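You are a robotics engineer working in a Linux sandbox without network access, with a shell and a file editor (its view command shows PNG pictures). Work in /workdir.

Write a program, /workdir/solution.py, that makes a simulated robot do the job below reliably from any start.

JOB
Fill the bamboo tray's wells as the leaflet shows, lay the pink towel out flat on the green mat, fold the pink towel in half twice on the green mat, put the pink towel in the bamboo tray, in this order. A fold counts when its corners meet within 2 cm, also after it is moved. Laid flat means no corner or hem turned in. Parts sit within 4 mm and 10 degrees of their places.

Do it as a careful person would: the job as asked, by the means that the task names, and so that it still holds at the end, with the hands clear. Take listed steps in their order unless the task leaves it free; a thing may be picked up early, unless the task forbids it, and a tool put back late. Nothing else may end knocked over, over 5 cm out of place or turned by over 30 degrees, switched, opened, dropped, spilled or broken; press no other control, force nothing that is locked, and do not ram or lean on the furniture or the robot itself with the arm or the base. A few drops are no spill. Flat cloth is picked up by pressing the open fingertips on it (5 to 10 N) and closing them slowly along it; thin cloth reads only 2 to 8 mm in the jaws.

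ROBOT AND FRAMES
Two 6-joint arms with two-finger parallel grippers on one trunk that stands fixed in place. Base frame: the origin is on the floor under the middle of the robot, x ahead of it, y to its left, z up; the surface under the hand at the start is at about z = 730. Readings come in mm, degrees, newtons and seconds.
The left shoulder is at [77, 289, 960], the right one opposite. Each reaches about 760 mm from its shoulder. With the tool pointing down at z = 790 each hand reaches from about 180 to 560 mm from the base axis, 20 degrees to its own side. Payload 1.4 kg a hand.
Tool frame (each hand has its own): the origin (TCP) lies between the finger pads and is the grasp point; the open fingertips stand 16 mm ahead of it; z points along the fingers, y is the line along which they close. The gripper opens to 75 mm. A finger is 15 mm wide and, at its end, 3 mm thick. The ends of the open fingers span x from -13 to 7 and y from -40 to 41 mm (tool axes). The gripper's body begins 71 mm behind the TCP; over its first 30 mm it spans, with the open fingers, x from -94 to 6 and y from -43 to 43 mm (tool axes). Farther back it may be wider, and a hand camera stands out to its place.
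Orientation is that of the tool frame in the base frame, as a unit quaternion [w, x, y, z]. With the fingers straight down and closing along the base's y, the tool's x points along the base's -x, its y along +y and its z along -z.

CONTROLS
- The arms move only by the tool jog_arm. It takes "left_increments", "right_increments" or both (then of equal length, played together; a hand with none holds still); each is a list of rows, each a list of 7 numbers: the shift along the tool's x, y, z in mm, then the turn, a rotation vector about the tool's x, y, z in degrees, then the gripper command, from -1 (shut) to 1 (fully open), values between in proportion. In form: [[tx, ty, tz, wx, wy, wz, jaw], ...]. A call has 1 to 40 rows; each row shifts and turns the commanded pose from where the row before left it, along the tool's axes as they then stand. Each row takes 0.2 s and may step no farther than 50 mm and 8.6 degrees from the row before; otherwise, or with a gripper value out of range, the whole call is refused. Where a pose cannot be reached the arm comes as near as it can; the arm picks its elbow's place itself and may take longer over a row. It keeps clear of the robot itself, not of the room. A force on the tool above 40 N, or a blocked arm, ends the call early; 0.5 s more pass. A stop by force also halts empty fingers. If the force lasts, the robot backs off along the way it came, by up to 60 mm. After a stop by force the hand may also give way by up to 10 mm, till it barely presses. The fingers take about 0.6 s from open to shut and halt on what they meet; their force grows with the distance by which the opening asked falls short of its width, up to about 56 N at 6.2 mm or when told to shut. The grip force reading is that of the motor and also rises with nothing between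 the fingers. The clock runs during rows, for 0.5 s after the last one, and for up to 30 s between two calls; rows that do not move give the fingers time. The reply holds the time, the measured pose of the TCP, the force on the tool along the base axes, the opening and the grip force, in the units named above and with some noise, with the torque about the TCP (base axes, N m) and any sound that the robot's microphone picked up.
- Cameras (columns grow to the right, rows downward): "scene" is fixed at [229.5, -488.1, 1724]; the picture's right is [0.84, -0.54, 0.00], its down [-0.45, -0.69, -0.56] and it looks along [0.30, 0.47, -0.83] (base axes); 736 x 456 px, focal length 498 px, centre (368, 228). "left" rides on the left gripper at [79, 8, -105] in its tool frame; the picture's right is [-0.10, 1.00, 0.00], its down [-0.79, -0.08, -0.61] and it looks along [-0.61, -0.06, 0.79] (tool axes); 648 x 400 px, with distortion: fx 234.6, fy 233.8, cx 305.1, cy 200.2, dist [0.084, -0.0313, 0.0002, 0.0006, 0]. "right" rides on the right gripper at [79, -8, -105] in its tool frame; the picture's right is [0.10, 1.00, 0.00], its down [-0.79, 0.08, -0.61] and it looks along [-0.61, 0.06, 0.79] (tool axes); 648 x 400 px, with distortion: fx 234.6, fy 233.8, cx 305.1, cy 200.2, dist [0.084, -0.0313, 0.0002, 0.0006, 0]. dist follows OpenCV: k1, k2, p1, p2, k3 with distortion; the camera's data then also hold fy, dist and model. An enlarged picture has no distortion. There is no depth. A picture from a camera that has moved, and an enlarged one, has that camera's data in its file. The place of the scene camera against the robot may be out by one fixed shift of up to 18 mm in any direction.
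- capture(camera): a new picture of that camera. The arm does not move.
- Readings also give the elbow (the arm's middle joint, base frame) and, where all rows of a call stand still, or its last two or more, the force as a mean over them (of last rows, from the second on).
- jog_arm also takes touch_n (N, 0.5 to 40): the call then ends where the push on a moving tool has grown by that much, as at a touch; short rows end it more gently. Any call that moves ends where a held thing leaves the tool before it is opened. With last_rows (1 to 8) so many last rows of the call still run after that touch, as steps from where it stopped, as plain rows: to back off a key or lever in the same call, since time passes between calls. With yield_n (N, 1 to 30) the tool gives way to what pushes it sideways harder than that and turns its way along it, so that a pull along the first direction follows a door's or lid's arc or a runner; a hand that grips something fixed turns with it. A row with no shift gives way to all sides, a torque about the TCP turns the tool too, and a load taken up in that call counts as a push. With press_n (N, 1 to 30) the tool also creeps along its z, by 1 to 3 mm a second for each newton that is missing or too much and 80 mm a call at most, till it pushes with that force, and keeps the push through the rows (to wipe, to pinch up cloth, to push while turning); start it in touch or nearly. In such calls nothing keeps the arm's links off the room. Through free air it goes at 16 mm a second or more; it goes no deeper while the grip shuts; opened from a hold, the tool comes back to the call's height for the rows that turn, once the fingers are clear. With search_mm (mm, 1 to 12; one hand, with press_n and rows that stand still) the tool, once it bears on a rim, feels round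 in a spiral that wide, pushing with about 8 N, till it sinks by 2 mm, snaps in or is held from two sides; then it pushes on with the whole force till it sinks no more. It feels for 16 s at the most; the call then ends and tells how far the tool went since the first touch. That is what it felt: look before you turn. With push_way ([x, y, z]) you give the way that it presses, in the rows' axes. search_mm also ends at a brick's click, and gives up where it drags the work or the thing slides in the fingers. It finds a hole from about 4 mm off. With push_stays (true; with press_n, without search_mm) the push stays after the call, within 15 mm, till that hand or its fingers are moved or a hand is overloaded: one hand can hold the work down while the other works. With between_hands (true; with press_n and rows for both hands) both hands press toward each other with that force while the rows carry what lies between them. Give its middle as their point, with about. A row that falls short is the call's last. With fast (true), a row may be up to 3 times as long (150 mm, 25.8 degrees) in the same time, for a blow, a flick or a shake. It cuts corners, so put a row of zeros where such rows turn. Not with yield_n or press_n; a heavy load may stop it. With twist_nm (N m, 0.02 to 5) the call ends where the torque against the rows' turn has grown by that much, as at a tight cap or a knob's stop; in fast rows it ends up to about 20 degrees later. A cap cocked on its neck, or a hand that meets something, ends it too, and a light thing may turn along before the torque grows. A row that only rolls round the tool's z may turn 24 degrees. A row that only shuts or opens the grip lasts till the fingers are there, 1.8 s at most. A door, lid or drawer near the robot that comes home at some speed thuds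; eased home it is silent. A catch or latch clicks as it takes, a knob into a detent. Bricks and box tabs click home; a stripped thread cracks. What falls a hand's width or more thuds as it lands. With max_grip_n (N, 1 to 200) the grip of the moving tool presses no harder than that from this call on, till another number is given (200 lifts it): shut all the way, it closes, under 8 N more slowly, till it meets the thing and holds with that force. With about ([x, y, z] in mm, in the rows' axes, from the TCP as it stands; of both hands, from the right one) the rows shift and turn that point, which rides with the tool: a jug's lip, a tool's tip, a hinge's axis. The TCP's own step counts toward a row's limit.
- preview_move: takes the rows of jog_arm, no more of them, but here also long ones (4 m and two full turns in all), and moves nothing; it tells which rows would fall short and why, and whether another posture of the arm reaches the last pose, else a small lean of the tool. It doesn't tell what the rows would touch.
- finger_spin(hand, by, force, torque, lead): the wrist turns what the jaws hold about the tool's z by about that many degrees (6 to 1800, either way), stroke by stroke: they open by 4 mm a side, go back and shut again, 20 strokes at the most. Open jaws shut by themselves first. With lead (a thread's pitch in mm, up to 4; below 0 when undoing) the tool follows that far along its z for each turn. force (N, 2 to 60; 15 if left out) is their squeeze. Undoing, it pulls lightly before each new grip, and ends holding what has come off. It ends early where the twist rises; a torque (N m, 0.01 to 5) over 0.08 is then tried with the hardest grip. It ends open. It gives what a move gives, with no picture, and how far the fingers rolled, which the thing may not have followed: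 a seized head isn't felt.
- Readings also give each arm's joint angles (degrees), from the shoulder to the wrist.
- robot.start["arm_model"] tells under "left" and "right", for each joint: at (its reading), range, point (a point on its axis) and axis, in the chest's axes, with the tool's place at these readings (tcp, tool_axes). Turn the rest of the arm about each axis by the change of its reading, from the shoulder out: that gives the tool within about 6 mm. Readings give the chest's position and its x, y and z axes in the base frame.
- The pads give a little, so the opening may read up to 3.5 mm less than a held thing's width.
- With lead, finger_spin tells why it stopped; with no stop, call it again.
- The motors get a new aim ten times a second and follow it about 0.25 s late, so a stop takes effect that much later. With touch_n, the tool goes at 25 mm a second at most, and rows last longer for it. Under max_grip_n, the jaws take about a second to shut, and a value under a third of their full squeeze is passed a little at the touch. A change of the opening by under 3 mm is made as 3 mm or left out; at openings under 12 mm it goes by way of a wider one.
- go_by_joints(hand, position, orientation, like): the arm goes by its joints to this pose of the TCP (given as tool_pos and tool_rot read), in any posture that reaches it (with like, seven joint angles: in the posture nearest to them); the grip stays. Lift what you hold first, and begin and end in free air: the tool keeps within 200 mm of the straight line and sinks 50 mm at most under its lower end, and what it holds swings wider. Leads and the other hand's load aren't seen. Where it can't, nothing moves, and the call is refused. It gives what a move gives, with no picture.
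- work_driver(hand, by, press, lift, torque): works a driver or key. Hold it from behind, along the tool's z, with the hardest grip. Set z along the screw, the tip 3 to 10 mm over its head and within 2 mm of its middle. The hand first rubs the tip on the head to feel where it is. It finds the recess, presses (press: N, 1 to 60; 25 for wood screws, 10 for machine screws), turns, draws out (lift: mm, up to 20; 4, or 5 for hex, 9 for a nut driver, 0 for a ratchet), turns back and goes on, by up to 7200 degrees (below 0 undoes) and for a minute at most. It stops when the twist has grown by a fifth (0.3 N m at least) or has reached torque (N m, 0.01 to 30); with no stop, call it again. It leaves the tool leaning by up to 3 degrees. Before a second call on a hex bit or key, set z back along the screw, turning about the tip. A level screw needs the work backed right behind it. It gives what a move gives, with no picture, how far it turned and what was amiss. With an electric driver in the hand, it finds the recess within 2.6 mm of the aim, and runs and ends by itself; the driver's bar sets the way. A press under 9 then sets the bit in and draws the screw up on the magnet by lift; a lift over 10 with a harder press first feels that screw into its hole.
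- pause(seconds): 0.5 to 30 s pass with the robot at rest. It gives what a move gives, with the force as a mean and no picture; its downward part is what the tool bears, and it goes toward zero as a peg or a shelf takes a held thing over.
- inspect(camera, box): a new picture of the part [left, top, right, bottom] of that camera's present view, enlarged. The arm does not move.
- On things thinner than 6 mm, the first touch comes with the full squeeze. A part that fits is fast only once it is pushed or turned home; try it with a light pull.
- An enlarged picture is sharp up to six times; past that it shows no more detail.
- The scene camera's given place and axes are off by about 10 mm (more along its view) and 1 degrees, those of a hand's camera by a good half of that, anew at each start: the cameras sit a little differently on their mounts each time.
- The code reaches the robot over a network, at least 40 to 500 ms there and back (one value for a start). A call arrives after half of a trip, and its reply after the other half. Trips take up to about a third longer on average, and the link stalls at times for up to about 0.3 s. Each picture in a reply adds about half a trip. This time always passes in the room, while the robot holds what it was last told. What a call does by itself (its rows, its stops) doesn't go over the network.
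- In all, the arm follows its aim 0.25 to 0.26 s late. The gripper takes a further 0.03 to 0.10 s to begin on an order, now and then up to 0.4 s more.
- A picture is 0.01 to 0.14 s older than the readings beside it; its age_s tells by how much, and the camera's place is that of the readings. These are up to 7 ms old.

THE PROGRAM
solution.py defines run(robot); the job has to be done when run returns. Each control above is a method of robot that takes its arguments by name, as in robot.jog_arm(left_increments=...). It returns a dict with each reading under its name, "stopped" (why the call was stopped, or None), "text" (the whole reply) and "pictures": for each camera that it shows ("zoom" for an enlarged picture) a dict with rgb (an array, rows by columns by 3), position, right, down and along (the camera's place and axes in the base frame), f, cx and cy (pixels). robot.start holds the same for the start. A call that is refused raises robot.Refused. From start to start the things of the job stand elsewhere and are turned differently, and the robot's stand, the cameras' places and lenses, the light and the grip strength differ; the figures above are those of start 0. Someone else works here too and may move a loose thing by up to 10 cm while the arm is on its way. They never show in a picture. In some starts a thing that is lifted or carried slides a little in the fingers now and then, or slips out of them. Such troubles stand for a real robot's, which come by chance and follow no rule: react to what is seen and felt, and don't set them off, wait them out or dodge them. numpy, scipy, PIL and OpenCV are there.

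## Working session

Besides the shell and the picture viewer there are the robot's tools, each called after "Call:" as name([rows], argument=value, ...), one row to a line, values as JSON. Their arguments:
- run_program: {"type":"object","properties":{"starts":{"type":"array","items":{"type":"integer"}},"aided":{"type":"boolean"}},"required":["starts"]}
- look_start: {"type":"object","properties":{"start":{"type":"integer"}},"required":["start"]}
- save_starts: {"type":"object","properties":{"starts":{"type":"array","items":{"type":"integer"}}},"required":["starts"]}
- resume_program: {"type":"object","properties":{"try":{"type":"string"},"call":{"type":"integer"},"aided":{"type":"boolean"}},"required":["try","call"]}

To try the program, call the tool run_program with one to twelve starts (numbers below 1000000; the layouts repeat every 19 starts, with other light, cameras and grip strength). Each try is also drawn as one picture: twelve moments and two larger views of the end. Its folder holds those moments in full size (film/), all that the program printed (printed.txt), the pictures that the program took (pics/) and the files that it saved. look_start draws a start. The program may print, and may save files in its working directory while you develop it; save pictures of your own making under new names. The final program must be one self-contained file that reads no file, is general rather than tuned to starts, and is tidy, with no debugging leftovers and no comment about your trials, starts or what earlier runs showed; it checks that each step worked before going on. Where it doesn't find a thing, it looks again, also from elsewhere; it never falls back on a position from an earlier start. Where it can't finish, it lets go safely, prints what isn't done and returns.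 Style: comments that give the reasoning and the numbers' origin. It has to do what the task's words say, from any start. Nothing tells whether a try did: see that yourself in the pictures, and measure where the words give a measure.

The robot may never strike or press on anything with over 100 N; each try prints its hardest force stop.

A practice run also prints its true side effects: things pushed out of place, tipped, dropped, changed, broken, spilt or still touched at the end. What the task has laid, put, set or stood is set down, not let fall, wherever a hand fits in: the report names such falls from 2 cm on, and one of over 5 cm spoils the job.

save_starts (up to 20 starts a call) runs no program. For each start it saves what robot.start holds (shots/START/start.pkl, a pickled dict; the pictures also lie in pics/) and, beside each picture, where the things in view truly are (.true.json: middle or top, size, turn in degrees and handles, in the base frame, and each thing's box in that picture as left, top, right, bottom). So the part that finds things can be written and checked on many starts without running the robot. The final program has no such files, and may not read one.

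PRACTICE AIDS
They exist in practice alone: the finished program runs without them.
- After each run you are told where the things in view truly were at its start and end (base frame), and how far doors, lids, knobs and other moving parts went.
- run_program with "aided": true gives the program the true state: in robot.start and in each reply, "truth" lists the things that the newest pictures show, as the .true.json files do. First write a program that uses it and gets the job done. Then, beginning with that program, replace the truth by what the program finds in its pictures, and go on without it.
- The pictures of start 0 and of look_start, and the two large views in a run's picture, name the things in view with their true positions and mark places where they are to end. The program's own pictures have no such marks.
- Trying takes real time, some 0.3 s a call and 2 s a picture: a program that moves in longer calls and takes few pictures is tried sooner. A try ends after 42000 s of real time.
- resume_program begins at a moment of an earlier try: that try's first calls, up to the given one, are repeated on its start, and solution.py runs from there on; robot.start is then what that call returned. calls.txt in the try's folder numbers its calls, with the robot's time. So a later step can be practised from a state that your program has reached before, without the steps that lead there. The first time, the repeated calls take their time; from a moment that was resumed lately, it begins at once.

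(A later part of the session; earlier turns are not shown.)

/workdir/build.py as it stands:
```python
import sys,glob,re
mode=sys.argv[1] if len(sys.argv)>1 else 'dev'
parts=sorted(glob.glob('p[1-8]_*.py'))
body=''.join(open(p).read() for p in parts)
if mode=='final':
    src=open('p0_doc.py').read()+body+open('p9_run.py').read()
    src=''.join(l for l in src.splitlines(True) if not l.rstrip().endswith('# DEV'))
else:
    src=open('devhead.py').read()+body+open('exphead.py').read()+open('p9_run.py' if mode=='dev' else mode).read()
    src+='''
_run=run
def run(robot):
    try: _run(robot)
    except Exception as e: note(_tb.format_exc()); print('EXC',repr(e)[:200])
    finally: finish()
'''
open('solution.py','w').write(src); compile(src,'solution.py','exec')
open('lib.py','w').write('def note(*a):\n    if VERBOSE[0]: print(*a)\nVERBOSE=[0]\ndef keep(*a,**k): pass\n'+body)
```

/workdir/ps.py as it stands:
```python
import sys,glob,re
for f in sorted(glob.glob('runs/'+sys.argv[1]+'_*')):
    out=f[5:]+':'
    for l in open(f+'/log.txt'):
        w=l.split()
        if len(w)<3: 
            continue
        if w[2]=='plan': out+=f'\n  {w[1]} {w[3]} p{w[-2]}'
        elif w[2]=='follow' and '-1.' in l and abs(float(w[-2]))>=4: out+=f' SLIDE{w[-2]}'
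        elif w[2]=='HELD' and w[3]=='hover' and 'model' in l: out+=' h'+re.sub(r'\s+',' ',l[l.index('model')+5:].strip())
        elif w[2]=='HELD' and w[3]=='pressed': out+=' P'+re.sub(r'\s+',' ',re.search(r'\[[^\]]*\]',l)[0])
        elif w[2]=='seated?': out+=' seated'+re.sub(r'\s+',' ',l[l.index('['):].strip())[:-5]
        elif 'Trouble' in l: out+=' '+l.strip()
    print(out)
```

Call:
run_program(starts=[4,8,5,6], aided=true)

```text
start 4: the program ran to its end; ended at 100 s after 66 calls; force stops 0; side effects: none; picture: runs/041_start4/film.png
truly, at the start (base frame, mm): base coat bottle middle [378.0, -283.0, 772.0], turned -175.0 degrees; colour coat bottle middle [422.0, -214.0, 772.0], turned -175.0 degrees; gloss coat bottle middle [466.0, -145.0, 772.0], turned -175.0 degrees; nail oil bottle middle [478.0, -279.0, 772.0], turned -175.0 degrees; sanding block middle [368.0, -149.0, 772.0], turned -175.0 degrees; pink towel middle [493.0, 240.0, 751.0], its own corners [[572.0, 317.0, 733.0], [453.0, 256.0, 732.0], [382.0, 179.0, 733.0], [642.0, 247.0, 733.0]], 29% lying open; green mat top [510.0, 15.0, 730.0], turned 90.0 degrees; bamboo tray top [423.0, -218.0, 735.0], turned -175.0 degrees; swatch stick middle [474.0, -518.0, 748.0], turned 89.0 degrees; swatch stick middle [508.0, -518.0, 748.0], turned 90.0 degrees; bamboo tray middle [425.0, -244.0, 743.0], turned -175.0 degrees; swatch stick middle [541.0, -518.0, 748.0], turned 91.0 degrees; stick rest middle [560.0, -520.0, 737.0], turned -90.0 degrees; swatch stick middle [579.0, -518.0, 748.0], turned 89.0 degrees; swatch stick middle [613.0, -518.0, 748.0], turned 90.0 degrees
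truly, at the end (base frame, mm): base coat bottle middle [379.0, -283.0, 772.0], turned -175.0 degrees; colour coat bottle middle [422.0, -214.0, 772.0], turned -175.0 degrees; gloss coat bottle middle [466.0, -145.0, 772.0], turned -175.0 degrees; nail oil bottle middle [479.0, -279.0, 772.0], turned -175.0 degrees; sanding block middle [340.0, -154.0, 758.0], turned -175.0 degrees; pink towel middle [493.0, 240.0, 751.0], its own corners [[572.0, 317.0, 733.0], [453.0, 256.0, 732.0], [382.0, 179.0, 733.0], [642.0, 247.0, 733.0]], 29% lying open; green mat top [510.0, 15.0, 730.0], turned 90.0 degrees; bamboo tray top [423.0, -218.0, 735.0], turned -175.0 degrees; bamboo tray middle [425.0, -244.0, 743.0], turned -175.0 degrees; swatch stick middle [474.0, -518.0, 748.0], turned 89.0 degrees; swatch stick middle [508.0, -518.0, 748.0], turned 90.0 degrees; leaflet middle [724.0, 47.0, 863.0], turned -103.0 degrees; swatch stick middle [541.0, -518.0, 748.0], turned 91.0 degrees; swatch stick middle [579.0, -518.0, 748.0], turned 89.0 degrees; stick rest middle [560.0, -520.0, 737.0], turned -90.0 degrees; swatch stick middle [613.0, -518.0, 748.0], turned 90.0 degrees

start 8: the program ran to its end; ended at 85 s after 50 calls; force stops 0; side effects: none; picture: runs/041_start8/film.png
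truly, at the start (base frame, mm): base coat bottle middle [435.0, -128.0, 772.0], turned 161.0 degrees; colour coat bottle middle [504.0, -83.0, 772.0], turned 161.0 degrees; gloss coat bottle middle [572.0, -37.0, 772.0], turned 161.0 degrees; nail oil bottle middle [528.0, -165.0, 772.0], turned 161.0 degrees; sanding block middle [481.0, -1.0, 772.0], turned 161.0 degrees; pink towel middle [535.0, 327.0, 752.0], its own corners [[610.0, 407.0, 733.0], [486.0, 353.0, 734.0], [418.0, 314.0, 733.0], [691.0, 312.0, 734.0]], 29% lying open; green mat top [560.0, 115.0, 730.0], turned 90.0 degrees; bamboo tray top [503.0, -86.0, 735.0], turned 161.0 degrees; swatch stick middle [524.0, -418.0, 748.0], turned 89.0 degrees; swatch stick middle [558.0, -418.0, 748.0], turned 90.0 degrees; swatch stick middle [591.0, -418.0, 748.0], turned 91.0 degrees; stick rest middle [610.0, -420.0, 737.0], turned -90.0 degrees; swatch stick middle [629.0, -418.0, 748.0], turned 89.0 degrees; bamboo tray middle [494.0, -111.0, 743.0], turned 161.0 degrees; fan stand middle [575.0, -635.0, 762.0], turned -90.0 degrees; swatch stick middle [663.0, -418.0, 748.0], turned 90.0 degrees
truly, at the end (base frame, mm): base coat bottle middle [435.0, -128.0, 772.0], turned 161.0 degrees; colour coat bottle middle [504.0, -83.0, 772.0], turned 161.0 degrees; gloss coat bottle middle [572.0, -37.0, 772.0], turned 161.0 degrees; nail oil bottle middle [528.0, -165.0, 772.0], turned 161.0 degrees; sanding block middle [374.0, -213.0, 775.0], turned 161.0 degrees; pink towel middle [535.0, 327.0, 752.0], its own corners [[610.0, 407.0, 733.0], [486.0, 353.0, 734.0], [418.0, 314.0, 733.0], [691.0, 312.0, 734.0]], 29% lying open; green mat top [560.0, 115.0, 730.0], turned 90.0 degrees; bamboo tray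 top [503.0, -86.0, 735.0], turned 161.0 degrees; bamboo tray middle [494.0, -111.0, 743.0], turned 161.0 degrees; swatch stick middle [524.0, -418.0, 748.0], turned 89.0 degrees; swatch stick middle [558.0, -418.0, 748.0], turned 90.0 degrees; swatch stick middle [591.0, -418.0, 748.0], turned 91.0 degrees; stick rest middle [610.0, -420.0, 737.0], turned -90.0 degrees; swatch stick middle [629.0, -418.0, 748.0], turned 89.0 degrees; swatch stick middle [663.0, -418.0, 748.0], turned 90.0 degrees; swatch stick middle [696.0, -418.0, 748.0], turned 91.0 degrees

start 5: the program ran to its end; ended at 113 s after 65 calls; force stops 0; side effects: none; picture: runs/041_start5/film.png
truly, at the start (base frame, mm): base coat bottle middle [461.0, -335.0, 772.0], turned -175.0 degrees; colour coat bottle middle [506.0, -266.0, 772.0], turned -175.0 degrees; gloss coat bottle middle [550.0, -197.0, 772.0], turned -175.0 degrees; nail oil bottle middle [561.0, -332.0, 772.0], turned -175.0 degrees; sanding block middle [452.0, -200.0, 772.0], turned -175.0 degrees; pink towel middle [548.0, 156.0, 753.0], its own corners [[587.0, 258.0, 733.0], [492.0, 160.0, 733.0], [445.0, 90.0, 733.0], [692.0, 205.0, 734.0]], 28% lying open; green mat top [560.0, -35.0, 730.0], turned 90.0 degrees; bamboo tray top [506.0, -270.0, 735.0], turned -175.0 degrees; swatch stick middle [524.0, -568.0, 748.0], turned 89.0 degrees; bamboo tray middle [508.0, -296.0, 743.0], turned -175.0 degrees; swatch stick middle [558.0, -568.0, 748.0], turned 90.0 degrees; swatch stick middle [591.0, -568.0, 748.0], turned 91.0 degrees
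truly, at the end (base frame, mm): base coat bottle middle [461.0, -335.0, 772.0], turned -175.0 degrees; colour coat bottle middle [506.0, -266.0, 772.0], turned -175.0 degrees; gloss coat bottle middle [550.0, -197.0, 772.0], turned -175.0 degrees; nail oil bottle middle [561.0, -332.0, 772.0], turned -175.0 degrees; sanding block middle [466.0, -200.0, 772.0], turned -176.0 degrees; pink towel middle [548.0, 156.0, 753.0], its own corners [[587.0, 258.0, 733.0], [492.0, 160.0, 733.0], [445.0, 90.0, 733.0], [692.0, 205.0, 734.0]], 28% lying open; green mat top [560.0, -35.0, 730.0], turned 90.0 degrees; bamboo tray top [506.0, -270.0, 735.0], turned -175.0 degrees; bamboo tray middle [508.0, -296.0, 743.0], turned -175.0 degrees; leaflet middle [777.0, -69.0, 863.0], turned -97.0 degrees; swatch stick middle [524.0, -568.0, 748.0], turned 89.0 degrees; swatch stick middle [558.0, -568.0, 748.0], turned 90.0 degrees; swatch stick middle [591.0, -568.0, 748.0], turned 91.0 degrees; swatch stick middle [629.0, -568.0, 748.0], turned 89.0 degrees; stick rest middle [610.0, -570.0, 737.0], turned -90.0 degrees; swatch stick middle [663.0, -568.0, 748.0], turned 90.0 degrees

start 6: the program ran to its end; ended at 99 s after 65 calls; force stops 0; side effects: none; picture: runs/041_start6/film.png
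truly, at the start (base frame, mm): base coat bottle middle [535.0, -405.0, 772.0], turned -90.0 degrees; colour coat bottle middle [470.0, -355.0, 772.0], turned -90.0 degrees; gloss coat bottle middle [405.0, -305.0, 772.0], turned -90.0 degrees; nail oil bottle middle [540.0, -305.0, 772.0], turned -90.0 degrees; sanding block middle [400.0, -403.0, 772.0], turned -90.0 degrees; pink towel middle [584.0, 148.0, 753.0], its own corners [[656.0, 228.0, 733.0], [540.0, 166.0, 733.0], [472.0, 119.0, 733.0], [735.0, 155.0, 733.0]], 28% lying open; green mat top [610.0, -35.0, 730.0], turned 90.0 degrees; bamboo tray top [473.0, -355.0, 735.0], turned -90.0 degrees; bamboo tray middle [500.0, -355.0, 743.0], turned -90.0 degrees; swatch stick middle [574.0, -568.0, 748.0], turned 89.0 degrees; swatch stick middle [608.0, -568.0, 748.0], turned 90.0 degrees
truly, at the end (base frame, mm): base coat bottle middle [535.0, -405.0, 772.0], turned -90.0 degrees; colour coat bottle middle [470.0, -355.0, 772.0], turned -90.0 degrees; gloss coat bottle middle [405.0, -305.0, 772.0], turned -90.0 degrees; nail oil bottle middle [540.0, -305.0, 772.0], turned -90.0 degrees; sanding block middle [390.0, -406.0, 772.0], turned -90.0 degrees; pink towel middle [584.0, 148.0, 753.0], its own corners [[656.0, 228.0, 733.0], [540.0, 166.0, 733.0], [472.0, 119.0, 733.0], [735.0, 155.0, 733.0]], 28% lying open; green mat top [610.0, -35.0, 730.0], turned 90.0 degrees; bamboo tray top [474.0, -355.0, 735.0], turned -90.0 degrees; bamboo tray middle [500.0, -355.0, 743.0], turned -90.0 degrees; swatch stick middle [574.0, -568.0, 748.0], turned 89.0 degrees; swatch stick middle [608.0, -568.0, 748.0], turned 90.0 degrees; swatch stick middle [641.0, -568.0, 748.0], turned 91.0 degrees; stick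 rest middle [660.0, -570.0, 737.0], turned -90.0 degrees; swatch stick middle [679.0, -568.0, 748.0], turned 89.0 degrees; swatch stick middle [713.0, -568.0, 748.0], turned 90.0 degrees; swatch stick middle [746.0, -568.0, 748.0], turned 91.0 degrees
```

```bash
cd /workdir && python ps.py 041 | cut -c1-260; ./lg 041_start4 'stage' 120
```

```text
041_start4:
  29s sanding p5.0 h[ 0.8 -1. -1.6] tilt 1 P[11.1 -1.4 9.4] h[-5. -0.4 -4.4] tilt 17 P[ 4.7 1.9 10.5]
041_start5:
  34s sanding p5.0 h[ 1.2 0.2 -1.4] tilt 1 P[ 8.9 -0.4 10.3] h[-4. 0.7 -4. ] tilt 16 P[ 3.1 0.6 11.5]
041_start6:
  28s sanding p30.0 h[0.5 0.2 0.1] tilt 0 P[ 0.4 5.8 15.8] h[-0.7 0.7 -0.2] tilt 5 P[ 1.3 7.3 10.2]
041_start8:
  37s sanding p15.0 h[ 0.3 -0.7 -0.1] tilt 0 P[-0.6 -0.7 -0.8] seated[1. 1. 0.] 0.745
#41 54s HELD stage 4 3 18 w 20.2 [-2.8  2.2 24.4] F [-2.2, -0.7, 0.6]
#42 56s HELD stage 4 -3.5 18 w 20.2 [-2.8  3.2 18.7] F [0.1, -0.2, 1.9]
#43 57s HELD stage -2.5 -3.5 18 w 20.2 [ 0.3 -3.2 20.5] F [2.8, 0.2, -0.5]
#44 60s HELD stage -2 -7 9 w 20.0 [-2.6  0.3 15.4] F [-2.5, 1.1, 4.9]
#45 63s HELD stage -0.5 -10 0 w 20.2 [10.7 -1.3  9.4] F [-3.9, -0.2, 9.5]
#53 74s HELD stage 4 3 18 w 20.2 [-4.5 -5.8 25.5] F [0.1, -0.3, 1.3]
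#54 76s HELD stage 4 -3.5 18 w 20.2 [-3.1 -4.7 18.3] F [-0.2, -0.3, 0.6]
#55 77s HELD stage -2.5 -3.5 18 w 20.2 [ 3.1  2.4 18.4] F [2.2, -0.9, -1.3]
#56 80s HELD stage -2 -7 9 w 20.0 [ 1.3  1.3 12.4] F [-2.0, 1.0, 1.0]
#57 83s HELD stage -0.5 -10 0 w 20.0 [ 4.7  1.7 10. ] F [-2.7, -0.2, 8.2]
```

```bash
cd /workdir && wc -l p*.py exp*.py devhead.py build.py && ls runs | tail -20
```

```text
  137 p1_base.py
  487 p2_see.py
  352 p3_move.py
  503 p4_parts.py
  192 p5_towel.py
   14 ps.py
    6 exp.py
   40 exp_flat1.py
   74 exphead.py
   51 devhead.py
   18 build.py
 1874 total
035_start28
035_start6
035_start8
036_start28
037_start15
037_start28
037_start6
038_start15
038_start28
038_start6
039_start12
039_start28
039_start8
040_start28
040_start4
040_start8
041_start4
041_start5
041_start6
041_start8
```

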